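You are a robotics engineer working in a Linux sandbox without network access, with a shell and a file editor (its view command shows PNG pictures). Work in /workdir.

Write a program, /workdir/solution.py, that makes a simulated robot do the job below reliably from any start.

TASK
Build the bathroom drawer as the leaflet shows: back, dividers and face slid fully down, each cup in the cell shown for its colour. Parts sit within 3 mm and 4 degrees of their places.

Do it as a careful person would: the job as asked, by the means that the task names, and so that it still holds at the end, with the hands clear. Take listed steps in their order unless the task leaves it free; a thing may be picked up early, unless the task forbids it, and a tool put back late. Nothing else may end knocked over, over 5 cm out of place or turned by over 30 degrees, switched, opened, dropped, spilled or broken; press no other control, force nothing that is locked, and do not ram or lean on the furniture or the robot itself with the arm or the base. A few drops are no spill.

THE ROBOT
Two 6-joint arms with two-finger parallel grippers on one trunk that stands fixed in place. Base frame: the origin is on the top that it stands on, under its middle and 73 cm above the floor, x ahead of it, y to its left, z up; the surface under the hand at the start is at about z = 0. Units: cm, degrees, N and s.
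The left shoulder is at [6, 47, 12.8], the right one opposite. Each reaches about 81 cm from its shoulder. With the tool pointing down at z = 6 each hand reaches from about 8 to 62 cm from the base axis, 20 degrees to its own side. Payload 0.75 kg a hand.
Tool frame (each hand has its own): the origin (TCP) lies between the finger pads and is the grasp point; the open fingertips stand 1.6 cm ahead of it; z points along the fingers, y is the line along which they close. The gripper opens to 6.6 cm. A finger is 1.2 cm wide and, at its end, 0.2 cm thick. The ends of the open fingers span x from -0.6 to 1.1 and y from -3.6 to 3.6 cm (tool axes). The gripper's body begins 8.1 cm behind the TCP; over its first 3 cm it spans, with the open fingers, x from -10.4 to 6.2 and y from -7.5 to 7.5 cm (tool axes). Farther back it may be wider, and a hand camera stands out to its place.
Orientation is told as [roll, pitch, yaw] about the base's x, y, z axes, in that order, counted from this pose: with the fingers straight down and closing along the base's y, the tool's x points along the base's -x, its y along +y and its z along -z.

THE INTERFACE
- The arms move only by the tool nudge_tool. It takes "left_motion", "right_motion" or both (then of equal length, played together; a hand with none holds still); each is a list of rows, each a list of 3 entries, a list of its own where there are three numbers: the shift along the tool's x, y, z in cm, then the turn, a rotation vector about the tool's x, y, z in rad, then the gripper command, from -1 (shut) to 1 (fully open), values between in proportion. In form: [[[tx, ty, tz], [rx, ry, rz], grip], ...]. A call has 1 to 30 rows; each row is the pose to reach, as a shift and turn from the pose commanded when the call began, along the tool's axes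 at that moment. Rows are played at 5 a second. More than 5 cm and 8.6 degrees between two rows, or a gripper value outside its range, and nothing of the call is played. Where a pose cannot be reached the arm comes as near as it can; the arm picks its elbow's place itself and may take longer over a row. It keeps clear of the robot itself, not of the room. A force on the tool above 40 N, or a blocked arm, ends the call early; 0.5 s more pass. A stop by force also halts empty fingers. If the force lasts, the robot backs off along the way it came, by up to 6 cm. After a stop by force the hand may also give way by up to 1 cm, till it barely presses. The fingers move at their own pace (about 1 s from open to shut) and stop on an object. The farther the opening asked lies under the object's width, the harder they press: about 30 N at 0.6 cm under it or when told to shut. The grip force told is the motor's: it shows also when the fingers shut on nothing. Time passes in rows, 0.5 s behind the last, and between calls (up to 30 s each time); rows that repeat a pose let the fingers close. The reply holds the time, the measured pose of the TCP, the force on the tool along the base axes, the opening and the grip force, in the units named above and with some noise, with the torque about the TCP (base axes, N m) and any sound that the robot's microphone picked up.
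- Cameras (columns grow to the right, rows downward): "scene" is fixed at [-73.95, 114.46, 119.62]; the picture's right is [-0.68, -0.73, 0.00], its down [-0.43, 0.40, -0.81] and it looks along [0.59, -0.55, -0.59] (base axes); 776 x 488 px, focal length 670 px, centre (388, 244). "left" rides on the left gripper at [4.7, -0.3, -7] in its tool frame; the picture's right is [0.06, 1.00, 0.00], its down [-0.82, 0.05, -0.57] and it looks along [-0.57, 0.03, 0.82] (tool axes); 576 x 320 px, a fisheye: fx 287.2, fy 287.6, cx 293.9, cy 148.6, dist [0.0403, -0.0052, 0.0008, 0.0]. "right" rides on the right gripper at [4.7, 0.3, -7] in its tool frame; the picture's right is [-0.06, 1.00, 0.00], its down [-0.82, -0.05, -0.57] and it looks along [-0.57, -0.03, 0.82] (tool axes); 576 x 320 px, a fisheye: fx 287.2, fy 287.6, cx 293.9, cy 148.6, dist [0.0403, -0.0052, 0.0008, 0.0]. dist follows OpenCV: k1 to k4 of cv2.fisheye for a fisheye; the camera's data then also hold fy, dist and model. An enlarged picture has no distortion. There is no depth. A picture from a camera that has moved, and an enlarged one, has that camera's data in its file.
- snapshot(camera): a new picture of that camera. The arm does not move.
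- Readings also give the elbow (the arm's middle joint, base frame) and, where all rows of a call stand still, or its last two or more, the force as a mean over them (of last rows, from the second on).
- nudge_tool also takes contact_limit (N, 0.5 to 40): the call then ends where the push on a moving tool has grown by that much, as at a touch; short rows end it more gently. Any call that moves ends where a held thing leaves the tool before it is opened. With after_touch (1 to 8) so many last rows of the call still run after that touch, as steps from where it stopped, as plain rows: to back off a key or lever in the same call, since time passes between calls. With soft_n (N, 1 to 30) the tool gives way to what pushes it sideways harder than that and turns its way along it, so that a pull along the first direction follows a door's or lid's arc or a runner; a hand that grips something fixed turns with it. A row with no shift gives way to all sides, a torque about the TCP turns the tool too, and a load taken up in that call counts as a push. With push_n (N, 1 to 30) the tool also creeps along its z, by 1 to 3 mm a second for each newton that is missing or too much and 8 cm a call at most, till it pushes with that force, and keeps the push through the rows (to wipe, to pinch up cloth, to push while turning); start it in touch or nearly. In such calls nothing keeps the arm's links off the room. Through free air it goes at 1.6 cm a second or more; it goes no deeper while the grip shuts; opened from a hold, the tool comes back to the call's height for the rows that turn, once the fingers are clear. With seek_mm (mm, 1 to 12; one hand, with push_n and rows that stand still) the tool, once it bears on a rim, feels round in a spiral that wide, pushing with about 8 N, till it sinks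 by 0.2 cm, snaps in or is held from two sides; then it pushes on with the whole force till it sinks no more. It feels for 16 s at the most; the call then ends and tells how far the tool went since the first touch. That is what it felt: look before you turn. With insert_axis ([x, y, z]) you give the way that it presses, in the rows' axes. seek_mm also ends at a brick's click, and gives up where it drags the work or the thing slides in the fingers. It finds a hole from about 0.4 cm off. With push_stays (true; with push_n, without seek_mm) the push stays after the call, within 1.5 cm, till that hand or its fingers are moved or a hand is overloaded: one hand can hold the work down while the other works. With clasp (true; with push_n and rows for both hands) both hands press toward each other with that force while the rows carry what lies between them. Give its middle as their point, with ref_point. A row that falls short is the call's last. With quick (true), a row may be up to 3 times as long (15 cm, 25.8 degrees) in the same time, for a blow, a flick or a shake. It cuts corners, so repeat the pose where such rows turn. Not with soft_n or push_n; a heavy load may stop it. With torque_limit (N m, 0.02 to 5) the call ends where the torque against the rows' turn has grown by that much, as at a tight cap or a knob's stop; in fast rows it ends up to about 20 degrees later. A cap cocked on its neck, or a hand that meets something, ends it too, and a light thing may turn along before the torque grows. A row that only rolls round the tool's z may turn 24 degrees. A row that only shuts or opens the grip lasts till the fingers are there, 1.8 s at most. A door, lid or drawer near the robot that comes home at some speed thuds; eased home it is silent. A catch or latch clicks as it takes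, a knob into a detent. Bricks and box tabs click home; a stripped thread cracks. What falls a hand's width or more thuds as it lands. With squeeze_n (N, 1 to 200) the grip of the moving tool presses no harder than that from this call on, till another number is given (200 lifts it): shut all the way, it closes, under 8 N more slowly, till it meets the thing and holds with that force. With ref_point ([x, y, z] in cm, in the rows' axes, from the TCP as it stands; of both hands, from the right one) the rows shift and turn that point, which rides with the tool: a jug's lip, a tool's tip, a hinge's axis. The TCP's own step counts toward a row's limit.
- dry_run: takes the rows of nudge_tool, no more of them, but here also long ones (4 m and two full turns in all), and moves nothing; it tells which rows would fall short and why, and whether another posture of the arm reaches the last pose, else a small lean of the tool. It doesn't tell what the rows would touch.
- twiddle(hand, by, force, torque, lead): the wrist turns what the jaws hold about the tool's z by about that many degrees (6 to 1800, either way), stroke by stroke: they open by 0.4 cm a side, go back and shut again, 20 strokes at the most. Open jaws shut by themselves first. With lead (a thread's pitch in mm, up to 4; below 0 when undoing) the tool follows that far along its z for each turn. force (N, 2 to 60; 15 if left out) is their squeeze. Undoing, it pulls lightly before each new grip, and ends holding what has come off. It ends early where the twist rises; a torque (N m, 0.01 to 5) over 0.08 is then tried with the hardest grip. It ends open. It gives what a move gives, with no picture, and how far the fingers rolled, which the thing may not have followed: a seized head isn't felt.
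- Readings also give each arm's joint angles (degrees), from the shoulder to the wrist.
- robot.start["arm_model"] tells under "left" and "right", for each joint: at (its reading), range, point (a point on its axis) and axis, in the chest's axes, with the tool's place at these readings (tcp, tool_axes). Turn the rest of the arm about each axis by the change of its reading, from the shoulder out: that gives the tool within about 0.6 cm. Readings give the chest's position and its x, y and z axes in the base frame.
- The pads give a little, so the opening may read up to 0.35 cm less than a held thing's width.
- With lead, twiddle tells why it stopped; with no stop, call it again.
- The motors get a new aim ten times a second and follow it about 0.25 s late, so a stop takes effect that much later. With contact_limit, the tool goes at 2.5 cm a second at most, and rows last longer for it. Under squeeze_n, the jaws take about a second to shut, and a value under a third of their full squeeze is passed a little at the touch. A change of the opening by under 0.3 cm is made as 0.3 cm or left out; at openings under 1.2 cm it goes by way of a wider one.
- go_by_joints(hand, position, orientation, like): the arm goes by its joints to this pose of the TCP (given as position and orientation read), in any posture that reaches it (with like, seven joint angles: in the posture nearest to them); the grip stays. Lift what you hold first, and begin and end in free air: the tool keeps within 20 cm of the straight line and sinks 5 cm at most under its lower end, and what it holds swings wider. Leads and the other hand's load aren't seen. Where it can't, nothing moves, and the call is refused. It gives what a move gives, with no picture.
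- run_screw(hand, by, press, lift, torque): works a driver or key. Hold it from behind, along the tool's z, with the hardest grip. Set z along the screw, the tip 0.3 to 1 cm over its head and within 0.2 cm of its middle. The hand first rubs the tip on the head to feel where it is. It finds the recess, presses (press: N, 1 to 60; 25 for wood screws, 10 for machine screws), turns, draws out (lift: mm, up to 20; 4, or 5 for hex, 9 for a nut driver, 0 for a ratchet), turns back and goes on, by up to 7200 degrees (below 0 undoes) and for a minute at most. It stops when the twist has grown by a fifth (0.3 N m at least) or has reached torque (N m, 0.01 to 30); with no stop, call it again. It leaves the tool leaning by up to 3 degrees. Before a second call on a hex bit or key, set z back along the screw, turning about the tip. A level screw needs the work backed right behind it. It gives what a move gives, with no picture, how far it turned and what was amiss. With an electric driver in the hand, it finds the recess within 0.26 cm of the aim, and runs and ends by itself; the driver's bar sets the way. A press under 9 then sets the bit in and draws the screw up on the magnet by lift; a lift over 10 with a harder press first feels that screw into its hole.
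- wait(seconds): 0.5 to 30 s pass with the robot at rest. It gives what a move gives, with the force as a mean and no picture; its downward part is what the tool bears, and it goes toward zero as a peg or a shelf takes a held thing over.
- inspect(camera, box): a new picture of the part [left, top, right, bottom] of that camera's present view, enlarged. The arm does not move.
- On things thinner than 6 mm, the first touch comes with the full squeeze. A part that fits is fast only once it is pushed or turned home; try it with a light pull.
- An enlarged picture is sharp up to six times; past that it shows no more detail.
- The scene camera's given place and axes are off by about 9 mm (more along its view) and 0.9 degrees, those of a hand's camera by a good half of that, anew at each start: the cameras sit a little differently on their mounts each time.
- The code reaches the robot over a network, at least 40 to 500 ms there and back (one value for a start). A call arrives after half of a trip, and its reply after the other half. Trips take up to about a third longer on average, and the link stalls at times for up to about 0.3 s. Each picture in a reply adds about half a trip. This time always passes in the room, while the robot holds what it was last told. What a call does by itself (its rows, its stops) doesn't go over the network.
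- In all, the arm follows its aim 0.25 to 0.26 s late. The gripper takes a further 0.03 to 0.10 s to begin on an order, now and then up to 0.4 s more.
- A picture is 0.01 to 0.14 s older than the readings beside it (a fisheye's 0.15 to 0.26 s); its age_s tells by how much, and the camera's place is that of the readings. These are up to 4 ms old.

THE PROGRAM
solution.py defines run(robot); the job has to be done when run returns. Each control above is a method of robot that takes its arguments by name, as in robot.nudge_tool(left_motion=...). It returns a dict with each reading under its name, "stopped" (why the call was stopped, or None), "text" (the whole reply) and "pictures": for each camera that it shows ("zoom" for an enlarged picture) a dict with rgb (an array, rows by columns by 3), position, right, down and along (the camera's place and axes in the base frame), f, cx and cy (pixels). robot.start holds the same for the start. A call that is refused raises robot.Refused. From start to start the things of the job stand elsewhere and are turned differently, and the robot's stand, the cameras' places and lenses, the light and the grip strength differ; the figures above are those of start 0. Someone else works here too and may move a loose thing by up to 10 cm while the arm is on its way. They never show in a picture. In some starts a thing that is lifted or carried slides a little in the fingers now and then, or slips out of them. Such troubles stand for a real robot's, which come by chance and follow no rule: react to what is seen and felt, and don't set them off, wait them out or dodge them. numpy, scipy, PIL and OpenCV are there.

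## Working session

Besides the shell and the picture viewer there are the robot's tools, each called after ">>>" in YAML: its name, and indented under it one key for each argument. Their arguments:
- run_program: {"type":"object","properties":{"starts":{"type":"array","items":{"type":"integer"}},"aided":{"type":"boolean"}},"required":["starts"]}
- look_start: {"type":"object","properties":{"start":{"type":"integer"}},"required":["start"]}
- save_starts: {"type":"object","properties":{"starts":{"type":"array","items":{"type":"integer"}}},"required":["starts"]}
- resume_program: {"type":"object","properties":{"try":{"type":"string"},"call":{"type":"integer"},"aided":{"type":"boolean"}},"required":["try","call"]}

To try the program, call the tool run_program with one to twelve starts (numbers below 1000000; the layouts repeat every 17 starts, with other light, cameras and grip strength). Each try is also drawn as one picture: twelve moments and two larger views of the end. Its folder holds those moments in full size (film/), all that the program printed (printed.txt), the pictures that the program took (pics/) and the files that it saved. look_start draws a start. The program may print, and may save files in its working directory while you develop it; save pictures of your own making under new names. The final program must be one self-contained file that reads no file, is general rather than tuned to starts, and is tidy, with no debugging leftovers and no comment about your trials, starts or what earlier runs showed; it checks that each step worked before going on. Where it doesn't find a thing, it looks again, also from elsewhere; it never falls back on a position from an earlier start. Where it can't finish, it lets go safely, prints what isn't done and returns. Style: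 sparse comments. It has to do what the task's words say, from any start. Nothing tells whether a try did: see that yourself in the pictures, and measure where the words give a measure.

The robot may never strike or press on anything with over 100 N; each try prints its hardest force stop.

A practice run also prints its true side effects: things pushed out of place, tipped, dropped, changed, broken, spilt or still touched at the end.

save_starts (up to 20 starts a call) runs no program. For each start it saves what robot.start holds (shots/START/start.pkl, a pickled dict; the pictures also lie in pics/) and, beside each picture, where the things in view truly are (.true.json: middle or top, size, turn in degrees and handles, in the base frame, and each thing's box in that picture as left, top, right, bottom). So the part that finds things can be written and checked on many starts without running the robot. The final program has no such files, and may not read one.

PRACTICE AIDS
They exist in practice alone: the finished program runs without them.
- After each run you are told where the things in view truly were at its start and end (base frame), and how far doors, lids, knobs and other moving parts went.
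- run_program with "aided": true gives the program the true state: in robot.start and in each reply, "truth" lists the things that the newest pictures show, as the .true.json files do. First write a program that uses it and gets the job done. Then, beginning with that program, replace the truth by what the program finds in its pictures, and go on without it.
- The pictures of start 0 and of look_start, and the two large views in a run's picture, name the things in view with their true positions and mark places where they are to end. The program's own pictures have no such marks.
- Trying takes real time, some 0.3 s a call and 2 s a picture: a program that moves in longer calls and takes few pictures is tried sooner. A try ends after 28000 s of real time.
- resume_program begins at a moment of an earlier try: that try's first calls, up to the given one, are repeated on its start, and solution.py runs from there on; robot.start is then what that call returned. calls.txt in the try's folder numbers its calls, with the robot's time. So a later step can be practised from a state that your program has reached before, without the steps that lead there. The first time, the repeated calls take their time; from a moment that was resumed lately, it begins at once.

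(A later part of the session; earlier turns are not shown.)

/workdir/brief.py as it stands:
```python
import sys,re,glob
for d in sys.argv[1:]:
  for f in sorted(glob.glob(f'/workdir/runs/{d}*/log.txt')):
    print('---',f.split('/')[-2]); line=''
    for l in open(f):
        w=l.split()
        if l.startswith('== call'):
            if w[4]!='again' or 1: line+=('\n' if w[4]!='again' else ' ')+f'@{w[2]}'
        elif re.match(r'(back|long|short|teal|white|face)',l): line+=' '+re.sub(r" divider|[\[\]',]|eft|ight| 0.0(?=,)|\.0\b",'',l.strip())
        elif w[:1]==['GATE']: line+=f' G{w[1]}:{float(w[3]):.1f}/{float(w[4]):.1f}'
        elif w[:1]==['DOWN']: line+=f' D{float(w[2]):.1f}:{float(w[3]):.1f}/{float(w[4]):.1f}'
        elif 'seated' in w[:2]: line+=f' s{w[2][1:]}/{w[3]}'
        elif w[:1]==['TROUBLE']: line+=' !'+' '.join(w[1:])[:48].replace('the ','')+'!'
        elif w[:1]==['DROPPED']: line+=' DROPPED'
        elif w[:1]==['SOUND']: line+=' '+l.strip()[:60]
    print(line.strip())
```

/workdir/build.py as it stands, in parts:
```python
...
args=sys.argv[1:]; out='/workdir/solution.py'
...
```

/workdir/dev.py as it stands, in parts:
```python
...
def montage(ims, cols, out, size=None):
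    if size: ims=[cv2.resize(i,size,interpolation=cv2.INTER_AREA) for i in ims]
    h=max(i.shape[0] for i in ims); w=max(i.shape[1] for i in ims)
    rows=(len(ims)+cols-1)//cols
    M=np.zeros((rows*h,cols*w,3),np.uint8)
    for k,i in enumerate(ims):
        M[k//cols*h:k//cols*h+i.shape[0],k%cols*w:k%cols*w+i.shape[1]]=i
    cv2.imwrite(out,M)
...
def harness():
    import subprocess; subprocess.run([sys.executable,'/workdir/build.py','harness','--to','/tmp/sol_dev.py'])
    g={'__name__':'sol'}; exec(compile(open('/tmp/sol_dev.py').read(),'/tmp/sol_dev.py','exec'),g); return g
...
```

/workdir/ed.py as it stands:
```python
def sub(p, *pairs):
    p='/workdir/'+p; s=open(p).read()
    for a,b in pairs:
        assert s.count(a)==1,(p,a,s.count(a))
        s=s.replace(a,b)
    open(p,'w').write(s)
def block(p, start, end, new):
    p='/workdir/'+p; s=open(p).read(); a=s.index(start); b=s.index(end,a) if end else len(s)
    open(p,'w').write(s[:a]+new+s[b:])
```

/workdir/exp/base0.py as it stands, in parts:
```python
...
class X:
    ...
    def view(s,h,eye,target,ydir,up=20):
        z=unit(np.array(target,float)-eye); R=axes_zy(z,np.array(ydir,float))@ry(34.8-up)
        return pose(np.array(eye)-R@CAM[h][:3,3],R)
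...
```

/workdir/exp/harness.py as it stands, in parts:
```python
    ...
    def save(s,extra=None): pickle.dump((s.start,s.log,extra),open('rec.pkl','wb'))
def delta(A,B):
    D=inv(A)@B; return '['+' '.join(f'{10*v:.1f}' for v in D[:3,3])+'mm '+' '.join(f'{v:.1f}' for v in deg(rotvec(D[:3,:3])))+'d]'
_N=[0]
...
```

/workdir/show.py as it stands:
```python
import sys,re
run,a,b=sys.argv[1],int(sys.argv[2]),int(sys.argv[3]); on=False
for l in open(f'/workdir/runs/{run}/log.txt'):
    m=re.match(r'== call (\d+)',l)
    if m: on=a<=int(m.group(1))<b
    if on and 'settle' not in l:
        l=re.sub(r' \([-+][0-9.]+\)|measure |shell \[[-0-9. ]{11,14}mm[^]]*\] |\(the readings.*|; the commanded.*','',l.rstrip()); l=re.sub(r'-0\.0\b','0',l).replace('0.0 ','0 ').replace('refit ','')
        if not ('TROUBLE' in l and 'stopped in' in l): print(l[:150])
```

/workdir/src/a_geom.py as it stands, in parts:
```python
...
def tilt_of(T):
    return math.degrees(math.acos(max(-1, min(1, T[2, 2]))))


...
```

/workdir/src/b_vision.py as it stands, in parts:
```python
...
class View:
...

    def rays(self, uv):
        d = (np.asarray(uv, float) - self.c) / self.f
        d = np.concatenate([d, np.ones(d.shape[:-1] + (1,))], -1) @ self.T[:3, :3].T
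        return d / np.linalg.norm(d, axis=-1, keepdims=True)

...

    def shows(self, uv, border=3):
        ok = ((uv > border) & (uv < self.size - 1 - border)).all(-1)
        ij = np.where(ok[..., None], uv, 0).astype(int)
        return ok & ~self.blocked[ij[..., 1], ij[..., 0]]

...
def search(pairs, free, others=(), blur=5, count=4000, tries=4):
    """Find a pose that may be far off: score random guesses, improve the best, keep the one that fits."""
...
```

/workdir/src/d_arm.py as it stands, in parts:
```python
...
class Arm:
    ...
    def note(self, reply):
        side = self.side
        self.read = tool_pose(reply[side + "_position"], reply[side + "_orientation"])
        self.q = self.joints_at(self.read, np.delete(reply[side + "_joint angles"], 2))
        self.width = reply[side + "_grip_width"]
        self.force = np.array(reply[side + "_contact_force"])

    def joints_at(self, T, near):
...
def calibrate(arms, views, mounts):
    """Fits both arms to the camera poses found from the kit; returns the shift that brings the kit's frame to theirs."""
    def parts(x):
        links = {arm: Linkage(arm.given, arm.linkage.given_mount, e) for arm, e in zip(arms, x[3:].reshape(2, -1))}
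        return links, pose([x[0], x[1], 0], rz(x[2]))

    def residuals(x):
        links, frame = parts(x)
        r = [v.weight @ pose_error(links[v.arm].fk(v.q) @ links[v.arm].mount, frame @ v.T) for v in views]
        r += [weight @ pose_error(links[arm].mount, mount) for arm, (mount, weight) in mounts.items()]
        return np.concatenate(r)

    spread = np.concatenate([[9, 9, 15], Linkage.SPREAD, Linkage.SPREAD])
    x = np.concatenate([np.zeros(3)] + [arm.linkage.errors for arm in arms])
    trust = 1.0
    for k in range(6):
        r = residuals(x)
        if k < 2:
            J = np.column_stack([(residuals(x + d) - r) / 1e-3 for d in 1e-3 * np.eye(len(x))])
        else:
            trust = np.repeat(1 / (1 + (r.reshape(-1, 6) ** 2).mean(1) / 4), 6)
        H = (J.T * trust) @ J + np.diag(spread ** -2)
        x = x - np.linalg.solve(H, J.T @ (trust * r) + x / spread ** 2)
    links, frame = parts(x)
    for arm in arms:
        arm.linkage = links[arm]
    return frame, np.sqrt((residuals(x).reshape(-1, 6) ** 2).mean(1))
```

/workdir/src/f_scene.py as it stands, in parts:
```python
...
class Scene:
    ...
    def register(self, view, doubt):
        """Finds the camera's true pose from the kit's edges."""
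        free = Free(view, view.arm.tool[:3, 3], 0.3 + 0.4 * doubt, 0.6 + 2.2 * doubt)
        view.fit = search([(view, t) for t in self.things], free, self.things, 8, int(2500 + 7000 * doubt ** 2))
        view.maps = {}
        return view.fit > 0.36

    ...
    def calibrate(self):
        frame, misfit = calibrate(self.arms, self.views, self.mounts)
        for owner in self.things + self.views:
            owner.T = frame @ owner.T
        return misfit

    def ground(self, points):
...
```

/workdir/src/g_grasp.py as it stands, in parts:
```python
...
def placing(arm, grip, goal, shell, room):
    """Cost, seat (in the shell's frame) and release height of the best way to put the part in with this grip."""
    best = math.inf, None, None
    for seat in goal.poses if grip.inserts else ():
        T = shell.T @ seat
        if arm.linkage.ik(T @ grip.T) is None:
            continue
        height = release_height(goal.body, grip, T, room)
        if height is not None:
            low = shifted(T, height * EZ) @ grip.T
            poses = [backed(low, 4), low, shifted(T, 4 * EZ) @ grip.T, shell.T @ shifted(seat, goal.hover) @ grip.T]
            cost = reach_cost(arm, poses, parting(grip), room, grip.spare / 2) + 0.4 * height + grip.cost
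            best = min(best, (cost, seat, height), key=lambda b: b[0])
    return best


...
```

```bash
cd /workdir && sed -i 's/+ 0.4 \* height + grip.cost/+ 0.4 * height + 1.1 * grip.cost/' src/g_grasp.py && cat src/a_geom.py build.py && python build.py --to /tmp/final.py && python - <<'E'
import ast,re,collections
s=open('/tmp/final.py').read(); t=ast.parse(s)
names=collections.Counter(re.findall(r'[A-Za-z_]\w*',s))
for n in ast.walk(t):
    if isinstance(n,(ast.FunctionDef,ast.ClassDef)) and names[n.name]<2: print('unused def',n.name)
    if isinstance(n,ast.Name) and isinstance(n.ctx,ast.Store) and names[n.id]<2: print('unused name',n.id)
    if isinstance(n,ast.Attribute) and isinstance(n.ctx,ast.Store) and len(re.findall(r'\.'+n.attr+r'\b',s))<2: print('unused attr',n.attr)
for f in ast.walk(t):
    if isinstance(f,ast.FunctionDef):
        loads={n.id for n in ast.walk(f) if isinstance(n,ast.Name) and isinstance(n.ctx,ast.Load)}
        st={n.id for n in ast.walk(f) if isinstance(n,ast.Name) and isinstance(n.ctx,ast.Store)}|{a.arg for a in f.args.args}
        u=st-loads-{'_','self'}
        if u: print(f.name,'unused locals',u)
print(len(s.splitlines()),max(map(len,s.splitlines())))
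E
```

```text
import contextlib
import copy
import functools
import heapq
import itertools
import math
import re

import cv2
import numpy as np
from scipy.spatial.transform import Rotation

# ---------------------------------------------------------------- geometry

EX, EY, EZ = np.eye(3)
DOWN = np.diag([-1.0, 1.0, -1.0])
rad, deg, inv = np.radians, np.degrees, np.linalg.inv


def unit(v):
    v = np.asarray(v, float)
    return v / (np.linalg.norm(v) + 1e-12)


def rot(v):
    return cv2.Rodrigues(np.asarray(v, float).reshape(3, 1))[0]


def rotvec(R):
    return Rotation.from_matrix(R).as_rotvec()


def rx(a):
    c, s = math.cos(rad(a)), math.sin(rad(a))
    return np.array([[1, 0, 0], [0, c, -s], [0, s, c]])


def ry(a):
    c, s = math.cos(rad(a)), math.sin(rad(a))
    return np.array([[c, 0, s], [0, 1, 0], [-s, 0, c]])


def rz(a):
    c, s = math.cos(rad(a)), math.sin(rad(a))
    return np.array([[c, -s, 0], [s, c, 0], [0, 0, 1]])


def pose(p=(0, 0, 0), R=None):
    T = np.eye(4)
    T[:3, 3] = p
    if R is not None:
        T[:3, :3] = R
    return T


def apply(T, P):
    return np.asarray(P, float) @ T[:3, :3].T + T[:3, 3]


def shifted(T, d):
    return pose(T[:3, 3] + d, T[:3, :3])


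def gap(A, B):
    """Distance in cm and angle in degrees between two poses."""
    c = (np.trace(A[:3, :3].T @ B[:3, :3]) - 1) / 2
    return float(np.linalg.norm(A[:3, 3] - B[:3, 3])), math.degrees(math.acos(max(-1, min(1, c))))


def blend(A, B, t):
    R = A[:3, :3] @ rot(t * rotvec(A[:3, :3].T @ B[:3, :3]))
    return pose(A[:3, 3] + t * (B[:3, 3] - A[:3, 3]), R)


def yaw_of(T):
    return math.degrees(math.atan2(T[1, 0], T[0, 0]))


def tilt_of(T):
    return math.degrees(math.acos(max(-1, min(1, T[2, 2]))))


def wrap(a, period=360):
    return (a + period / 2) % period - period / 2


def axes_zy(z, y):
    z = unit(z)
    y = unit(y - z * np.dot(y, z))
    return np.column_stack([np.cross(y, z), y, z])


def tool_pose(position, orientation):
    r, p, y = orientation
    return pose(position, rz(y) @ ry(p) @ rx(r) @ DOWN)


def tool_angles(T):
    return Rotation.from_matrix(T[:3, :3] @ DOWN).as_euler("xyz", degrees=True)


class Chain:
    """Kinematics of one arm; joints as read, without the dummy third one."""

    def __init__(self, model, chest):
        keep = [0, 1, 3, 4, 5, 6]
        points = np.array(model["point"], float)
        self.limits = np.array(model["range"], float)[keep]
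        self.shoulder = points[1] + np.asarray(chest, float)
        self.sign = float(np.sign(model["axis"][0][2]))
        self.upper = np.linalg.norm(points[3] - points[1])
        self.fore = np.linalg.norm(points[5] - points[3])
        self.hand = np.linalg.norm(np.array(model["tcp"]) - points[5])
        d = rz(-self.sign * model["at"][0]) @ (points[3] - points[1])
        self.crank = math.degrees(math.atan2(d[0], d[2])) - model["at"][1]

    def links(self, q):
        s = self.sign
        R1 = rz(s * q[0])
        elbow = self.shoulder + R1 @ ry(q[1] + self.crank)[:, 2] * self.upper
        R3 = R1 @ ry(q[1] + q[2])
        wrist = elbow + R3[:, 2] * self.fore
        R = R3 @ rz(s * q[3]) @ ry(q[4]) @ rz(s * q[5])
        return elbow, wrist, pose(wrist + R[:, 2] * self.hand, R)

    def fk(self, q):
        return self.links(q)[2]

    def solve(self, T, margin=3.0):
        s = self.sign
        d = T[:3, 3] - T[:3, 2] * self.hand - self.shoulder
        r, dist = math.hypot(d[0], d[1]), np.linalg.norm(d)
        c = (dist ** 2 - self.upper ** 2 - self.fore ** 2) / (2 * self.upper * self.fore)
        if abs(c) >= math.cos(rad(4 * margin)):
            return []
        bend = math.acos(c)
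        lift = math.atan2(r, d[2]) - math.atan2(self.fore * math.sin(bend), self.upper + self.fore * c)
        q1 = math.degrees(math.atan2(d[1], d[0]))
        q2 = math.degrees(lift) - self.crank
        q3 = math.degrees(bend) + self.crank
        W = (rz(q1) @ ry(q2 + q3)).T @ T[:3, :3]
        q5 = math.degrees(math.acos(max(-1, min(1, W[2, 2]))))
        q4 = math.degrees(math.atan2(W[1, 2], W[0, 2]))
        q6 = math.degrees(math.atan2(W[2, 1], -W[2, 0]))
        found = [np.array([s * q1, q2, q3, s * q4, q5, s * q6]),
                 np.array([s * q1, q2, q3, s * wrap(q4 + 180), -q5, s * wrap(q6 + 180)])]
        return [q for q in found if self.room(q) >= margin]

    def room(self, q):
        return float(min((q - self.limits[:, 0]).min(), (self.limits[:, 1] - q).min()))

    def ik(self, T, near=None, margin=3.0):
        found = self.solve(T, margin)
        if near is None:
            found = [q for q in found if q[4] > 0]
            return found[0] if found else None
        return min(found, key=lambda q: np.abs(q - near).max(), default=None)
import sys,glob
parts=sorted(glob.glob('/workdir/src/*.py'))
args=sys.argv[1:]; out='/workdir/solution.py'
if '--to' in args: out=args[-1]; args=args[:-2]
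text=''.join(open(p).read() for p in parts+[f'/workdir/exp/{a}.py' for a in args])
if not args: text=''.join(l for l in text.splitlines(True) if not l.rstrip().endswith('#D'))
open(out,'w').write(text)
unused def tilt_of
unused def on_level
unused attr force
2314 133
```

```bash
cd /workdir && cat > exp/p32.py <<'E'
import sys; sys.path.insert(0,'/workdir')
from ed import *
t='''def tilt_of(T):
    return math.degrees(math.acos(max(-1, min(1, T[2, 2]))))


'''
sub('src/a_geom.py',(t,''))
sub('exp/harness.py',('def delta(A,B):',t.rstrip()+'\ndef delta(A,B):'))
block('src/b_vision.py','    def rays(self','    def shows(','')
sub('src/d_arm.py',('''"_contact_force"])\n''','''"_contact_force"])  #D\n'''),
("    return frame, np.sqrt((residuals(x).reshape(-1, 6) ** 2).mean(1))\n","    return frame\n"))
sub('src/f_scene.py',("frame, misfit = calibrate","frame = calibrate"),("        return misfit\n",""),
('''        view.fit = search([(view, t) for t in self.things], free, self.things, 8, int(2500 + 7000 * doubt ** 2))
        view.maps = {}
        return view.fit > 0.36''','''        fit = search([(view, t) for t in self.things], free, self.things, 8, int(2500 + 7000 * doubt ** 2))
        view.maps = {}
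        return fit > 0.36'''))
E
python exp/p32.py; grep -n "\.fit\b\|rays(\|on_level\|tilt_of" src/*.py exp/t4.py exp/t6.py | cut -c1-110; python build.py harness && python -c "import solution"
```

```text
src/j_job.py:109:        print(goal.name, round(cost, 1), [(a.side, g.T[:3, 3].round(1).tolist(), round(180 - 
```

>>> run_program:
  starts: [84,77,72,74,76,79,81,71,68,69,80,82]

```text
start 84: the program ran to its end; ended at 2058 s after 843 calls; force stops 0; side effects: none; picture: runs/025_start84/film.png
truly, at the start (base frame, cm): drawer shell middle [24.9, -7.4, 4.7], turned 158.0 degrees; drawer back middle [31.5, -34.8, 4.4], turned 0.0 degrees; long divider middle [31.5, -26.0, 3.5], turned 0.0 degrees; long divider middle [31.5, -30.3, 3.5], turned 0.0 degrees; short divider middle [33.5, 13.0, 3.5], turned 0.0 degrees; short divider middle [33.5, 17.0, 3.5], turned 0.0 degrees; short divider middle [33.5, 21.0, 3.5], turned 0.0 degrees; square cup middle [19.9, 31.4, 4.3], turned 144.0 degrees; square cup middle [30.0, 28.9, 4.3], turned -128.0 degrees; square cup middle [40.3, 27.4, 4.3], turned -118.0 degrees; square cup middle [17.2, 15.9, 4.3], turned -73.0 degrees; bathroom drawer face middle [32.5, -43.2, 6.0], turned 172.0 degrees; drawer kit board middle [31.5, -6.0, 1.4], turned -90.0 degrees; leaflet middle [56.8, 32.0, 13.3], turned -90.0 degrees
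truly, at the end (base frame, cm): drawer shell middle [25.0, -7.2, 4.7], turned 158.0 degrees; drawer back middle [21.5, -15.8, 5.0], turned 158.0 degrees; long divider middle [26.1, -4.4, 4.1], turned 158.0 degrees; long divider middle [23.9, -10.0, 4.1], turned -22.0 degrees; short divider middle [25.0, -7.2, 4.1], turned -112.0 degrees; short divider middle [30.6, -9.5, 4.1], turned 68.0 degrees; short divider middle [19.4, -4.9, 4.1], turned -112.0 degrees; square cup middle [33.3, -10.6, 4.9], turned -20.0 degrees; square cup middle [16.5, -3.8, 4.9], turned -21.0 degrees; square cup middle [25.7, -13.8, 4.9], turned -112.0 degrees; square cup middle [24.4, -0.5, 4.9], turned 156.0 degrees; bathroom drawer face middle [29.6, 3.9, 6.0], turned 158.0 degrees; leaflet middle [56.8, 32.0, 13.3], turned -90.0 degrees
TROUBLE the right arm was stopped: stopped in row 1 (right hand): the  | DROPPED long divider [ 32.09 -30.07  13.49] | TROUBLE the cup cannot be put in as it is held | The drawer is built. | calls 843 pics 190 t 2057.8 real 2916 cpu 386

start 77: the program ran to its end; ended at 1604 s after 711 calls; force stops 0; side effects: none; picture: runs/025_start77/film.png
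truly, at the start (base frame, cm): drawer shell middle [22.6, 3.4, 4.7], turned 118.0 degrees; drawer back middle [31.5, -24.8, 4.4], turned 0.0 degrees; long divider middle [31.5, -16.0, 3.5], turned 0.0 degrees; long divider middle [31.5, -20.3, 3.5], turned 0.0 degrees; short divider middle [33.5, 23.0, 3.5], turned 0.0 degrees; short divider middle [33.5, 27.0, 3.5], turned 0.0 degrees; short divider middle [33.5, 31.0, 3.5], turned 0.0 degrees; square cup middle [18.2, 38.5, 4.3], turned -138.0 degrees; square cup middle [17.4, 27.7, 4.3], turned -129.0 degrees; square cup middle [35.4, 40.9, 4.3], turned -64.0 degrees; square cup middle [27.7, 38.5, 4.3], turned -90.0 degrees; bathroom drawer face middle [27.1, -34.5, 6.0], turned 2.0 degrees; leaflet middle [56.8, 42.0, 13.3], turned -90.0 degrees
truly, at the end (base frame, cm): drawer shell middle [22.7, 3.4, 4.7], turned 118.0 degrees; drawer back middle [14.6, -0.9, 5.0], turned 118.0 degrees; long divider middle [20.0, 2.0, 4.1], turned 118.0 degrees; long divider middle [25.4, 4.9, 4.1], turned 118.0 degrees; short divider middle [22.7, 3.4, 4.1], turned -152.0 degrees; short divider middle [25.6, -1.9, 4.1], turned 29.0 degrees; short divider middle [19.8, 8.8, 4.1], turned -152.0 degrees; square cup middle [27.0, -4.4, 4.9], turned 28.0 degrees; square cup middle [18.8, -2.3, 4.9], turned 28.0 degrees; square cup middle [18.5, 11.3, 4.9], turned 28.0 degrees; square cup middle [26.7, 8.9, 4.9], turned -62.0 degrees; bathroom drawer face middle [33.3, 9.2, 6.0], turned 118.0 degrees; leaflet middle [56.8, 42.0, 13.3], turned -90.0 degrees
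The drawer is built. | calls 711 pics 163 t 1604.0 real 2545 cpu 368

start 72: the program ran to its end; ended at 1829 s after 737 calls; force stops 0; side effects: none; picture: runs/025_start72/film.png
truly, at the start (base frame, cm): drawer shell middle [29.7, -4.6, 4.7], turned 21.0 degrees; drawer back middle [31.5, -34.8, 4.4], turned 0.0 degrees; long divider middle [31.5, -26.0, 3.5], turned 0.0 degrees; long divider middle [31.5, -30.3, 3.5], turned 0.0 degrees; short divider middle [33.5, 13.0, 3.5], turned 0.0 degrees; short divider middle [33.5, 17.0, 3.5], turned 0.0 degrees; short divider middle [33.5, 21.0, 3.5], turned 0.0 degrees; square cup middle [20.4, 17.2, 4.3], turned 8.0 degrees; square cup middle [35.3, 28.5, 4.3], turned -90.0 degrees; square cup middle [42.9, 28.5, 4.3], turned -90.0 degrees; square cup middle [19.5, 38.4, 2.5], turned -73.0 degrees; bathroom drawer face middle [31.5, -41.3, 6.0], turned 0.0 degrees; leaflet middle [56.8, 32.0, 13.3], turned -90.0 degrees; drawer kit board middle [31.5, -6.0, 1.4], turned -90.0 degrees
truly, at the end (base frame, cm): drawer shell middle [29.7, -4.6, 4.7], turned 20.0 degrees; drawer back middle [26.5, 4.0, 5.0], turned -160.0 degrees; long divider middle [28.7, -1.9, 4.1], turned 20.0 degrees; long divider middle [30.8, -7.5, 4.1], turned 20.0 degrees; short divider middle [29.8, -4.6, 4.1], turned -70.0 degrees; short divider middle [24.1, -6.8, 4.1], turned 110.0 degrees; short divider middle [35.4, -2.6, 4.1], turned 110.0 degrees; square cup middle [34.7, -9.3, 4.9], turned 110.0 degrees; square cup middle [24.9, 0.0, 4.9], turned 20.0 degrees; square cup middle [38.2, -1.6, 4.9], turned 19.0 degrees; square cup middle [21.2, -7.8, 4.9], turned -70.0 degrees; bathroom drawer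 face middle [34.0, -15.9, 6.0], turned 20.0 degrees; leaflet middle [56.8, 32.0, 13.3], turned -90.0 degrees; drawer kit board middle [31.5, -6.0, 1.4], turned -90.0 degrees
The drawer is built. | calls 737 pics 171 t 1828.8 real 2650 cpu 325

start 74: the program ran to its end; ended at 1954 s after 776 calls; force stops 0; side effects: none; picture: runs/025_start74/film.png
truly, at the start (base frame, cm): drawer shell middle [36.5, -8.9, 4.7], turned -95.0 degrees; drawer back middle [31.5, -34.8, 4.4], turned 0.0 degrees; long divider middle [31.5, -26.0, 3.5], turned 0.0 degrees; long divider middle [31.5, -30.3, 3.5], turned 0.0 degrees; short divider middle [33.5, 13.0, 3.5], turned 0.0 degrees; short divider middle [33.5, 17.0, 3.5], turned 0.0 degrees; short divider middle [33.5, 21.0, 3.5], turned 0.0 degrees; square cup middle [18.4, 7.4, 4.3], turned 14.0 degrees; square cup middle [11.8, 17.1, 2.5], turned 14.0 degrees; square cup middle [42.9, 28.5, 4.3], turned -90.0 degrees; square cup middle [20.4, 30.5, 4.3], turned 12.0 degrees; bathroom drawer face middle [31.5, -41.3, 6.0], turned 0.0 degrees; drawer kit board middle [31.5, -6.0, 1.4], turned -90.0 degrees; leaflet middle [56.8, 32.0, 13.3], turned -90.0 degrees
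truly, at the end (base frame, cm): drawer shell middle [36.5, -8.9, 4.7], turned -95.0 degrees; drawer back middle [45.7, -9.7, 5.0], turned -95.0 degrees; long divider middle [39.5, -9.1, 4.1], turned 85.0 degrees; long divider middle [33.5, -8.6, 4.1], turned -95.0 degrees; short divider middle [37.0, -2.8, 4.1], turned -4.0 degrees; short divider middle [36.4, -8.8, 4.1], turned 175.0 degrees; short divider middle [35.9, -14.9, 4.1], turned -4.0 degrees; square cup middle [37.2, 0.1, 4.9], turned -4.0 degrees; square cup middle [35.6, -17.8, 4.9], turned 173.0 degrees; square cup middle [42.8, -6.5, 4.9], turned -95.0 degrees; square cup middle [30.2, -11.5, 4.9], turned 86.0 degrees; bathroom drawer face middle [24.4, -7.8, 6.0], turned -95.0 degrees; leaflet middle [56.8, 32.0, 13.3], turned -90.0 degrees
The drawer is built. | calls 776 pics 170 t 1954.2 real 2924 cpu 454

start 76: the program ran to its end; ended at 2173 s after 873 calls; force stops 0; side effects: none; picture: runs/025_start76/film.png
truly, at the start (base frame, cm): drawer shell middle [31.7, -9.9, 4.7], turned 8.0 degrees; drawer back middle [31.5, -34.8, 4.4], turned 0.0 degrees; long divider middle [31.5, -26.0, 3.5], turned 0.0 degrees; long divider middle [31.5, -30.3, 3.5], turned 0.0 degrees; short divider middle [33.5, 13.0, 3.5], turned 0.0 degrees; short divider middle [33.5, 17.0, 3.5], turned 0.0 degrees; short divider middle [33.5, 21.0, 3.5], turned 0.0 degrees; square cup middle [19.9, 30.2, 4.3], turned -90.0 degrees; square cup middle [29.6, 29.4, 4.3], turned -66.0 degrees; square cup middle [17.1, 11.6, 4.3], turned 147.0 degrees; square cup middle [19.8, 21.6, 4.3], turned 124.0 degrees; bathroom drawer face middle [31.5, -41.3, 6.0], turned 0.0 degrees; drawer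 kit board middle [31.5, -6.0, 1.4], turned -90.0 degrees; leaflet middle [56.8, 32.0, 13.3], turned -90.0 degrees
truly, at the end (base frame, cm): drawer shell middle [31.7, -10.0, 4.7], turned 8.0 degrees; drawer back middle [30.4, -0.9, 5.0], turned 8.0 degrees; long divider middle [31.3, -7.0, 4.1], turned 8.0 degrees; long divider middle [32.2, -13.0, 4.1], turned 8.0 degrees; short divider middle [31.8, -10.0, 4.1], turned 98.0 degrees; short divider middle [25.8, -10.9, 4.1], turned 98.0 degrees; short divider middle [37.8, -9.1, 4.1], turned 98.0 degrees; square cup middle [22.8, -11.3, 4.9], turned 9.0 degrees; square cup middle [27.8, -4.6, 4.9], turned 8.0 degrees; square cup middle [40.8, -8.7, 4.9], turned 98.0 degrees; square cup middle [35.6, -15.5, 4.9], turned -169.0 degrees; bathroom drawer face middle [33.5, -21.9, 6.0], turned 8.0 degrees; leaflet middle [56.8, 32.0, 13.3], turned -90.0 degrees; drawer kit board middle [31.5, -6.0, 1.4], turned -90.0 degrees
TROUBLE the short divider cannot be put in as it is held | The drawer is built. | calls 873 pics 198 t 2172.7 real 3175 cpu 477

start 79: the program ran to its end; ended at 2423 s after 1008 calls; force stops 0; side effects: none; picture: runs/025_start79/film.png
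truly, at the start (base frame, cm): drawer shell middle [33.6, 4.0, 4.7], turned -90.0 degrees; drawer back middle [31.5, -24.8, 4.4], turned 0.0 degrees; long divider middle [31.5, -16.0, 3.5], turned 0.0 degrees; long divider middle [31.5, -20.3, 3.5], turned 0.0 degrees; short divider middle [33.5, 23.0, 3.5], turned 0.0 degrees; short divider middle [33.5, 27.0, 3.5], turned 0.0 degrees; short divider middle [33.5, 31.0, 3.5], turned 0.0 degrees; square cup middle [14.3, 10.7, 3.8], turned -77.0 degrees; square cup middle [35.3, 38.5, 4.3], turned -90.0 degrees; square cup middle [42.9, 38.5, 4.3], turned -90.0 degrees; square cup middle [26.4, 48.4, 2.5], turned -75.0 degrees; bathroom drawer face middle [31.5, -31.3, 6.0], turned 0.0 degrees; drawer kit board middle [31.5, 4.0, 1.4], turned -90.0 degrees; leaflet middle [56.8, 42.0, 13.3], turned -90.0 degrees
truly, at the end (base frame, cm): drawer shell middle [33.6, 4.1, 4.7], turned -90.0 degrees; drawer back middle [42.8, 4.1, 5.0], turned -90.0 degrees; long divider middle [36.6, 4.1, 4.1], turned 90.0 degrees; long divider middle [30.6, 4.1, 4.1], turned 90.0 degrees; short divider middle [33.6, 4.1, 4.1], turned 0.0 degrees; short divider middle [33.6, 10.1, 4.1], turned 0.0 degrees; short divider middle [33.6, -2.0, 4.1], turned 0.0 degrees; square cup middle [33.6, 13.2, 4.9], turned 1.0 degrees; square cup middle [39.5, 7.0, 4.9], turned 90.0 degrees; square cup middle [33.6, -4.9, 4.9], turned -91.0 degrees; square cup middle [27.5, 1.1, 4.9], turned -179.0 degrees; bathroom drawer face middle [21.5, 4.2, 6.0], turned -90.0 degrees; leaflet middle [56.8, 42.0, 13.3], turned -90.0 degrees
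TROUBLE the long divider keeps catching | The drawer is built. | calls 1008 pics 240 t 2422.7 real 3698 cpu 632

start 81: the program ran to its end; ended at 2069 s after 932 calls; force stops 0; side effects: none; picture: runs/025_start81/film.png
truly, at the start (base frame, cm): drawer shell middle [31.0, 1.7, 4.7], turned -18.0 degrees; drawer back middle [30.4, -24.7, 4.4], turned -1.0 degrees; long divider middle [30.5, -15.9, 3.5], turned -1.0 degrees; long divider middle [30.5, -20.2, 3.5], turned -1.0 degrees; short divider middle [33.2, 23.1, 3.5], turned -1.0 degrees; short divider middle [33.2, 27.1, 3.5], turned -1.0 degrees; short divider middle [33.3, 31.1, 3.5], turned -1.0 degrees; square cup middle [22.9, 41.2, 4.3], turned 56.0 degrees; square cup middle [34.6, 42.6, 4.3], turned -79.0 degrees; square cup middle [42.8, 38.4, 4.3], turned -91.0 degrees; square cup middle [16.3, 22.5, 4.3], turned 165.0 degrees; bathroom drawer face middle [25.8, -40.9, 2.3], turned -40.0 degrees; leaflet middle [56.8, 42.0, 13.3], turned -90.0 degrees; drawer kit board middle [30.9, 4.1, 1.4], turned -91.0 degrees
truly, at the end (base frame, cm): drawer shell middle [31.1, 1.7, 4.7], turned -18.0 degrees; drawer back middle [33.9, 10.5, 5.0], turned -18.0 degrees; long divider middle [32.0, 4.5, 4.1], turned 162.0 degrees; long divider middle [30.2, -1.2, 4.1], turned -18.0 degrees; short divider middle [31.1, 1.6, 4.1], turned 72.0 degrees; short divider middle [25.3, 3.5, 4.1], turned 72.0 degrees; short divider middle [36.9, -0.2, 4.1], turned -108.0 degrees; square cup middle [31.9, -5.0, 4.9], turned 161.0 degrees; square cup middle [30.2, 8.4, 4.9], turned 162.0 degrees; square cup middle [39.8, -1.2, 4.9], turned -18.0 degrees; square cup middle [22.7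, 4.5, 4.9], turned -108.0 degrees; bathroom drawer face middle [29.5, -1.9, 13.0], turned -1.0 degrees; leaflet middle [56.8, 42.0, 13.3], turned -90.0 degrees
TROUBLE the long divider keeps catching | TROUBLE the drawer has been moved | TROUBLE the drawer has been moved | TROUBLE the drawer was not found again | TROUBLE the drawer was not found again | Not done: face (the drawer was not found again) | calls 932 pics 214 t 2068.7 real 3089 cpu 444

start 71: the program ran to its end; ended at 1814 s after 840 calls; force stops 0; side effects: none; picture: runs/025_start71/film.png
truly, at the start (base frame, cm): drawer shell middle [25.5, -2.8, 4.7], turned 164.0 degrees; drawer back middle [31.5, -34.8, 4.4], turned 0.0 degrees; long divider middle [31.5, -26.0, 3.5], turned 0.0 degrees; long divider middle [31.5, -30.3, 3.5], turned 0.0 degrees; short divider middle [33.5, 13.0, 3.5], turned 0.0 degrees; short divider middle [33.5, 17.0, 3.5], turned 0.0 degrees; short divider middle [33.5, 21.0, 3.5], turned 0.0 degrees; square cup middle [17.3, 17.0, 4.3], turned -6.0 degrees; square cup middle [18.4, 38.9, 2.5], turned -18.0 degrees; square cup middle [42.9, 28.5, 4.3], turned -90.0 degrees; square cup middle [27.7, 28.5, 4.3], turned -90.0 degrees; bathroom drawer face middle [34.5, -44.4, 6.0], turned 0.0 degrees; leaflet middle [56.8, 32.0, 13.3], turned -90.0 degrees; drawer kit board middle [31.5, -6.0, 1.4], turned -90.0 degrees
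truly, at the end (base frame, cm): drawer shell middle [25.5, -2.7, 4.7], turned 164.0 degrees; drawer back middle [23.0, -11.5, 5.0], turned 164.0 degrees; long divider middle [24.8, -5.6, 4.1], turned 164.0 degrees; long divider middle [26.4, 0.3, 4.1], turned -16.0 degrees; short divider middle [25.6, -2.6, 4.1], turned -106.0 degrees; short divider middle [31.4, -4.3, 4.1], turned -105.0 degrees; short divider middle [19.8, -0.9, 4.1], turned -106.0 degrees; square cup middle [34.2, -5.2, 4.9], turned 74.0 degrees; square cup middle [16.8, 0.0, 4.9], turned -106.0 degrees; square cup middle [27.0, -9.3, 4.9], turned -106.0 degrees; square cup middle [24.3, 4.0, 4.9], turned 163.0 degrees; bathroom drawer face middle [28.9, 9.0, 6.0], turned 164.0 degrees; leaflet middle [56.8, 32.0, 13.3], turned -90.0 degrees; drawer kit board middle [31.5, -6.0, 1.4], turned -90.0 degrees
TROUBLE the left arm was stopped: stopped in row 8 (left hand): the fo | The drawer is built. | calls 840 pics 181 t 1814.0 real 2796 cpu 376

start 68: the program ran to its end; ended at 1703 s after 789 calls; force stops 0; side effects: none; picture: runs/025_start68/film.png
truly, at the start (base frame, cm): drawer shell middle [26.2, 1.2, 4.7], turned 80.0 degrees; drawer back middle [31.5, -24.8, 4.4], turned 0.0 degrees; long divider middle [31.5, -16.0, 3.5], turned 0.0 degrees; long divider middle [31.5, -20.3, 3.5], turned 0.0 degrees; short divider middle [33.5, 23.0, 3.5], turned 0.0 degrees; short divider middle [33.5, 27.0, 3.5], turned 0.0 degrees; short divider middle [33.5, 31.0, 3.5], turned 0.0 degrees; square cup middle [24.0, 44.5, 4.0], turned 149.0 degrees; square cup middle [11.2, 20.2, 2.5], turned -177.0 degrees; square cup middle [36.0, 40.3, 4.3], turned -154.0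 degrees; square cup middle [17.7, 27.6, 4.3], turned -13.0 degrees; bathroom drawer face middle [27.2, -40.0, 2.3], turned -26.0 degrees; drawer kit board middle [31.5, 4.0, 1.4], turned -90.0 degrees; leaflet middle [56.8, 42.0, 13.3], turned -90.0 degrees
truly, at the end (base frame, cm): drawer shell middle [26.2, 1.3, 4.7], turned 80.0 degrees; drawer back middle [17.2, 2.8, 5.0], turned -100.0 degrees; long divider middle [29.3, 0.8, 4.1], turned -100.0 degrees; long divider middle [23.4, 1.8, 4.1], turned -100.0 degrees; short divider middle [26.3, 1.3, 4.1], turned 170.0 degrees; short divider middle [25.3, -4.7, 4.1], turned -10.0 degrees; short divider middle [27.4, 7.3, 4.1], turned 170.0 degrees; square cup middle [25.0, -7.5, 4.9], turned -100.0 degrees; square cup middle [28.0, 10.2, 4.9], turned 81.0 degrees; square cup middle [19.8, -0.6, 4.9], turned -9.0 degrees; square cup middle [32.7, 3.2, 4.9], turned 79.0 degrees; bathroom drawer face middle [38.2, -0.8, 6.0], turned 80.0 degrees; leaflet middle [56.8, 42.0, 13.3], turned -90.0 degrees
The drawer is built. | calls 789 pics 181 t 1702.8 real 2723 cpu 392

start 69: the program ran to its end; ended at 1656 s after 783 calls; force stops 0; side effects: none; picture: runs/025_start69/film.png
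truly, at the start (base frame, cm): drawer shell middle [30.1, 4.5, 4.7], turned -11.0 degrees; drawer back middle [31.5, -24.8, 4.4], turned 0.0 degrees; long divider middle [31.5, -16.0, 3.5], turned 0.0 degrees; long divider middle [31.5, -20.3, 3.5], turned 0.0 degrees; short divider middle [33.5, 23.0, 3.5], turned 0.0 degrees; short divider middle [33.5, 27.0, 3.5], turned 0.0 degrees; short divider middle [33.5, 31.0, 3.5], turned 0.0 degrees; square cup middle [19.6, 42.9, 4.3], turned 88.0 degrees; square cup middle [35.3, 38.5, 4.3], turned -90.0 degrees; square cup middle [42.9, 38.5, 4.3], turned -90.0 degrees; square cup middle [17.0, 24.5, 4.3], turned 39.0 degrees; bathroom drawer face middle [31.6, -41.3, 2.0], turned -10.0 degrees; drawer kit board middle [31.5, 4.0, 1.4], turned -90.0 degrees; leaflet middle [56.8, 42.0, 13.3], turned -90.0 degrees
truly, at the end (base frame, cm): drawer shell middle [30.1, 4.4, 4.7], turned -11.0 degrees; drawer back middle [31.9, 13.5, 5.0], turned -11.0 degrees; long divider middle [30.7, 7.3, 4.1], turned -11.0 degrees; long divider middle [29.6, 1.4, 4.1], turned -11.0 degrees; short divider middle [30.1, 4.4, 4.1], turned 79.0 degrees; short divider middle [24.2, 5.5, 4.1], turned 79.0 degrees; short divider middle [36.1, 3.2, 4.1], turned -101.0 degrees; square cup middle [21.2, 6.0, 4.9], turned -101.0 degrees; square cup middle [28.3, 11.0, 4.9], turned -12.0 degrees; square cup middle [39.1, 2.8, 4.9], turned -10.0 degrees; square cup middle [32.2, -2.1, 4.9], turned 79.0 degrees; bathroom drawer face middle [27.9, -7.4, 6.0], turned -11.0 degrees; leaflet middle [56.8, 42.0, 13.3], turned -90.0 degrees
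The drawer is built. | calls 783 pics 176 t 1656.2 real 2605 cpu 366

start 80: the program ran to its end; ended at 1960 s after 848 calls; force stops 0; side effects: none; picture: runs/025_start80/film.png
truly, at the start (base frame, cm): drawer shell middle [25.4, -6.7, 4.7], turned -86.0 degrees; drawer back middle [31.3, -34.3, 4.4], turned 0.0 degrees; long divider middle [31.3, -25.5, 3.5], turned 0.0 degrees; long divider middle [31.3, -29.8, 3.5], turned 0.0 degrees; short divider middle [33.3, 13.5, 3.5], turned 0.0 degrees; short divider middle [33.3, 17.5, 3.5], turned 0.0 degrees; short divider middle [33.4, 21.5, 3.5], turned 0.0 degrees; square cup middle [18.3, 38.6, 2.5], turned 73.0 degrees; square cup middle [17.9, 19.2, 4.3], turned -114.0 degrees; square cup middle [34.8, 26.5, 4.3], turned -17.0 degrees; square cup middle [27.6, 29.0, 4.3], turned -90.0 degrees; bathroom drawer face middle [31.3, -40.7, 6.0], turned 0.0 degrees; drawer kit board middle [31.3, -5.5, 1.4], turned -90.0 degrees; leaflet middle [56.8, 32.0, 13.3], turned -90.0 degrees
truly, at the end (base frame, cm): drawer shell middle [25.4, -6.6, 4.7], turned -86.0 degrees; drawer back middle [34.6, -6.0, 5.0], turned -86.0 degrees; long divider middle [28.3, -6.4, 4.1], turned -86.0 degrees; long divider middle [22.3, -6.8, 4.1], turned -86.0 degrees; short divider middle [25.3, -6.6, 4.1], turned 3.0 degrees; short divider middle [25.0, -0.6, 4.1], turned -176.0 degrees; short divider middle [25.7, -12.7, 4.1], turned 3.0 degrees; square cup middle [24.8, 2.5, 4.9], turned -86.0 degrees; square cup middle [31.1, -3.2, 4.9], turned 1.0 degrees; square cup middle [26.0, -15.5, 4.9], turned 3.0 degrees; square cup middle [19.4, -10.0, 4.9], turned 4.0 degrees; bathroom drawer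 face middle [13.3, -7.3, 6.0], turned -86.0 degrees; leaflet middle [56.8, 32.0, 13.3], turned -90.0 degrees
TROUBLE the left arm was stopped: stopped in row 10 (left hand): the h | DROPPED short divider [33.2  17.83  9.51] | TROUBLE the cup cannot be put in as it is held | The drawer is built. | calls 848 pics 188 t 1959.7 real 2844 cpu 386

start 82: the program ran to its end; ended at 1817 s after 837 calls; force stops 0; side effects: none; picture: runs/025_start82/film.png
truly, at the start (base frame, cm): drawer shell middle [33.6, 7.2, 4.7], turned 94.0 degrees; drawer back middle [31.5, -24.8, 4.4], turned 0.0 degrees; long divider middle [31.5, -16.0, 3.5], turned 0.0 degrees; long divider middle [31.5, -20.3, 3.5], turned 0.0 degrees; short divider middle [33.5, 23.0, 3.5], turned 0.0 degrees; short divider middle [33.5, 27.0, 3.5], turned 0.0 degrees; short divider middle [33.5, 31.0, 3.5], turned 0.0 degrees; square cup middle [14.1, 27.3, 3.7], turned -97.0 degrees; square cup middle [19.2, 41.7, 4.3], turned -15.0 degrees; square cup middle [42.9, 38.5, 4.3], turned -90.0 degrees; square cup middle [26.5, 41.2, 4.3], turned -91.0 degrees; bathroom drawer face middle [31.5, -31.3, 6.0], turned 0.0 degrees; leaflet middle [56.8, 42.0, 13.3], turned -90.0 degrees; drawer kit board middle [31.5, 4.0, 1.4], turned -90.0 degrees
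truly, at the end (base frame, cm): drawer shell middle [33.7, 7.3, 4.7], turned 95.0 degrees; drawer back middle [24.5, 6.6, 5.0], turned 95.0 degrees; long divider middle [30.7, 7.0, 4.1], turned 95.0 degrees; long divider middle [36.7, 7.5, 4.1], turned 94.0 degrees; short divider middle [33.3, 13.2, 4.1], turned 5.0 degrees; short divider middle [33.7, 7.2, 4.1], turned -176.0 degrees; short divider middle [34.2, 1.2, 4.1], turned -175.0 degrees; square cup middle [34.5, -1.7, 4.9], turned -175.0 degrees; square cup middle [32.9, 16.2, 4.9], turned 94.0 degrees; square cup middle [27.8, 3.8, 4.9], turned 94.0 degrees; square cup middle [39.5, 10.8, 4.9], turned 95.0 degrees; bathroom drawer face middle [45.7, 8.3, 6.0], turned 95.0 degrees; leaflet middle [56.8, 42.0, 13.3], turned -90.0 degrees
TROUBLE the right arm was stopped: stopped in row 15 (right hand): the | DROPPED back [ 31.51 -24.51  14.3 ] | TROUBLE the left arm cannot make a straight move | TROUBLE the right arm was stopped: stopped in row 7 (right hand): the  | DROPPED face [ 31.71 -31.2   10.56] | The drawer is built. | calls 837 pics 188 t 1817.1 real 2730 cpu 371
```

```bash
cd /workdir && python brief.py 025_start81; python show.py 025_start81 700 2000
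```

```text
--- 025_start81
@50
@70 back 7.7 (r 6.3 5.5 36) (l -2 5.5 12) G6.4:5.7/5.7 G5.8:4.9/5.0 D0.0:0.2/0.4 s.85/0.15
@141 long 4 (r -1.6 3.6 36) G6.4:6.0/6.1 G6.4:5.0/6.4 G6.4:5.7/6.1 G6.4:5.3/6.3 !long divider keeps catching! @209 long 2.2 (r -1.4 3.5 42) G6.4:5.5/5.8 G5.8:5.0/5.0 D0.0:0.2/0.4 s.87/-0.03
@258 long 0.4 (r -1.6 3.6 0) G6.4:5.5/5.5 G5.8:4.8/4.8 D0.0:0.0/0.1 s.86/0.08
@312 short 0 (l 0 3.6 0) G6.4:5.7/5.8 G2.2:1.4/1.4 D0.0:0.2/0.2 s.93/-0.08
@372 short 0 (l 0 3.6 0) G6.4:5.8/5.8 G2.2:1.5/1.5 D0.0:0.1/0.2 s.79/0.05
@430 short 0.7 (l 0 3.6 12) G6.4:5.8/5.8 G2.2:1.4/1.4 D0.0:0.1/0.2 s.78/-0.04
@506 teal cup 1.8 (l -0 -0.5 5.8 24) G4.5:3.5/3.5 D0.6:0.1/0.2 s.92/0.23
@613 teal cup 0.9 (l 0 6 0) G4.5:3.6/3.7 D0.6:0.0/0.1 s.91/-0.09
@678 white cup 0.9 (l 0 6 0) G4.5:3.8/3.8 D0.6:0.2/0.2 s.94/0.01
@731 white cup 1.8 (l 0 0.5 5.8 24) G4.5:3.7/3.8 D0.6:0.3/0.3 s.96/0.04
@775 face 7.9 (r 0 -0.8 0.9 180) (l 0 -0.8 9 36) G5.4:4.3/4.4 !drawer has been moved! @849 face 11.1 (l -0.3 -0.9 9.2 36) (r 0 -0.8 0.9 180) (l 0 -0.8 9 0) !drawer has been moved! @907 !drawer was not found again! @908 !drawer was not found again! @909 !drawer was not found again! @910 !drawer was not found again! @911 !drawer was not found again! @912 !drawer was not found again! @913 !drawer was not found again! @914 !drawer was not found again! @922 !drawer was not found again! @923 !drawer was not found again! @924
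== call 731 t=1520 white cup
  #97 cup 0.97 0.48 0.57 0.50 0.44 0.45
  cup white -0.09 [42.8 38.5  4.3]
white cup 1.8 [('left', [0.0, 0.5, 5.8], 24)]
  #98 cup 0.55
  gripped 5.1 5.15 [0 0.4 -0.2mm 0.1 -0.1 -0.1d] [-0.1  0.6  0.4]
  #99 0.87 0.82 0.98 0.63 slid [1.3 0.2 0.6mm -0.6 0.1 -0.2d] at [-2.2 6.6 90.0mm -0.4 0.6 -0.3d]
  #100 0.84 0.79 0.96 0.64 slid [-0.5 -0.2 -0.3mm 0 -0.8 -0.2d] at [-0.7 1.1 48.7mm 0.8 0.2 0.1d]
  #101 0.81 0.74 0.95 0.65 slid [-0.1 -0.3 0.4mm 0.2 0.1 0.2d] at [0.9 1.5 37.3mm 0.1 -0.3 0.0d]
  GATE 4.5 0 3.72 3.75 [-1.6  2.7 -0.8]
  drawer 0.54 elsewhere 0.54 [-0.3 0.2 -0.0mm 0 0 -0.2d]
  #102 0.96 0.94 0.98 0.67 slid [-0.2 0.1 -0.4mm 0.2 0.1 -0.0d] at [-0.5 -0.4 9.2mm -0.3 0.1 0.0d]
  DOWN 0 0.6 0.3 0.34 [-0.7 -0.6 -0.3]
  #103 seated 0.96 0.04 [-0.6 0.8 0.2mm -0.1 -0.4 -0.8d]
== call 775 t=1634.0 face
  #104 face 0.91 0.79
face 7.9 [('right', [0.0, -0.8, 0.9], 180), ('left', [0.0, -0.8, 9.0], 36)]
  #105 face 0.72
  gripped 1.56 1.6 [0.6 0.2 1.3mm 0.1 -0.1 0.1d] [-1.1 -0.7 -1.5]
  #106 0.84 0.89 0.71 0.61 slid [1.0 -0.7 1.7mm -0.9 -0.2 -0.1d]
  #107 0.86 0.90 0.74 0.74 slid [0.7 -0.1 0.0mm 0 0 0.1d]
  gripped 1.56 1.6 [0.7 -1.5 -0.2mm 0.3 0.1 0.3d] [-0.8  0.9  0.6]
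  #108 0.76 0.74 0.82 0.65 slid [1.1 -0.5 1.0mm -0.5 0.3 -0.1d] at [0.7 -10.3 95.1mm -0.4 -0.1 0.2d]
  #109 0.79 0.78 0.82 0.61 slid [-0.1 0.2 0.1mm 0 0.1 -0.2d] at [-1.0 -1.9 55.0mm -0.2 0.1 -0.3d]
  #110 0.79 0.79 0.81 0.65 slid [0.1 -0.3 0.3mm -0.2 0.1 -0.2d] at [0.2 -2.6 56.7mm -0.5 -0.1 -0.3d]
  #111 0.79 0.79 0.81 0.64 slid [-0.4 -0.2 0.2mm 0 0 -0.1d] at [-0.9 -0.7 57.3mm -0.3 0.1 -0.1d]
  #112 0.79 0.78 0.84 0.56 slid [0.3 0.1 0.2mm 0.2 0.1 0.1d] at [-0.1 -0.8 43.9mm 0 -0.2 -0.0d]
  GATE 5.4 0 4.34 4.44 [ 0.8  2.4 -4. ]
  drawer 0.51 elsewhere 0.61 [29.0 218.9 -0.0mm 0 0 -29.8d]
  #113 drawer moved
  TROUBLE the drawer has been moved
== call 849 t=1820.7 again
face 11.1 [('left', [-0.3, -0.9, 9.2], 36), ('right', [0.0, -0.8, 0.9], 180), ('left', [0.0, -0.8, 9.0], 0)]
  #114 0.83 0.84 0.83 0.03 slid [-5.4 0.4 0.8mm 0.4 22.1 0.5d]
  #115 0.85 0.84 0.90 0.06 slid [-0.3 0.3 0.6mm 0 -0.1 -0.2d]
  gripped 1.56 1.6 [-0.3 -0.6 -0.2mm -0.1 -0.2 -0.3d] [-0.9 -0.9 -0.2]
  #116 0.82 0.84 0.78 0.16 slid [-4.9 0.4 0.4mm -0.2 7.5 -0.0d]
  #117 0.74 0.72 0.80 0.21 slid [0.6 0.2 0.2mm 0 0 0.1d]
  gripped 1.56 1.6 [-0.9 0.1 -0.4mm -0.1 -0.1 -0.0d] [-0.9  0.6  0. ]
  drawer 0.12 elsewhere 0.22 [-19.0 -49.9 0.0mm 0 0 29.9d]
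  #118 drawer moved
  TROUBLE the drawer has been moved
== call 907 t=1990 again
  TROUBLE the drawer was not found again
== call 908 t=2005.0 again
  TROUBLE the drawer was not found again
== call 909 t=2007.0 again
  TROUBLE the drawer was not found again
== call 910 t=2009.1 again
  TROUBLE the drawer was not found again
== call 911 t=2011.1 again
  TROUBLE the drawer was not found again
== call 912 t=2013.0 again
  TROUBLE the drawer was not found again
== call 913 t=2015.0 again
  TROUBLE the drawer was not found again
== call 914 t=2017.0 again
  drawer 0.12 elsewhere 0.37 [106.2 -121.6 0.0mm 0 0 30.0d]
  TROUBLE the drawer was not found again
== call 922 t=2033.8 again
  TROUBLE the drawer was not found again
== call 923 t=2045.6 again
  TROUBLE the drawer was not found again
== call 924 t=2047.6 again
  STOP 926 nudge_tool stopped in row 1 (left hand): the force on the tool changed by as much as was asked
Not done: face (the drawer was not found again)
calls 932 pics 214 t 2068.7 real 3089 cpu 444
```

```bash
cd /workdir && python -c "
from dev import *
montage([cv2.imread(f'runs/025_start81/d/{n:03d}.jpg') for n in (112,113)],1,'/tmp/m.png',(1300,650))"
```

```text
(no output)
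```

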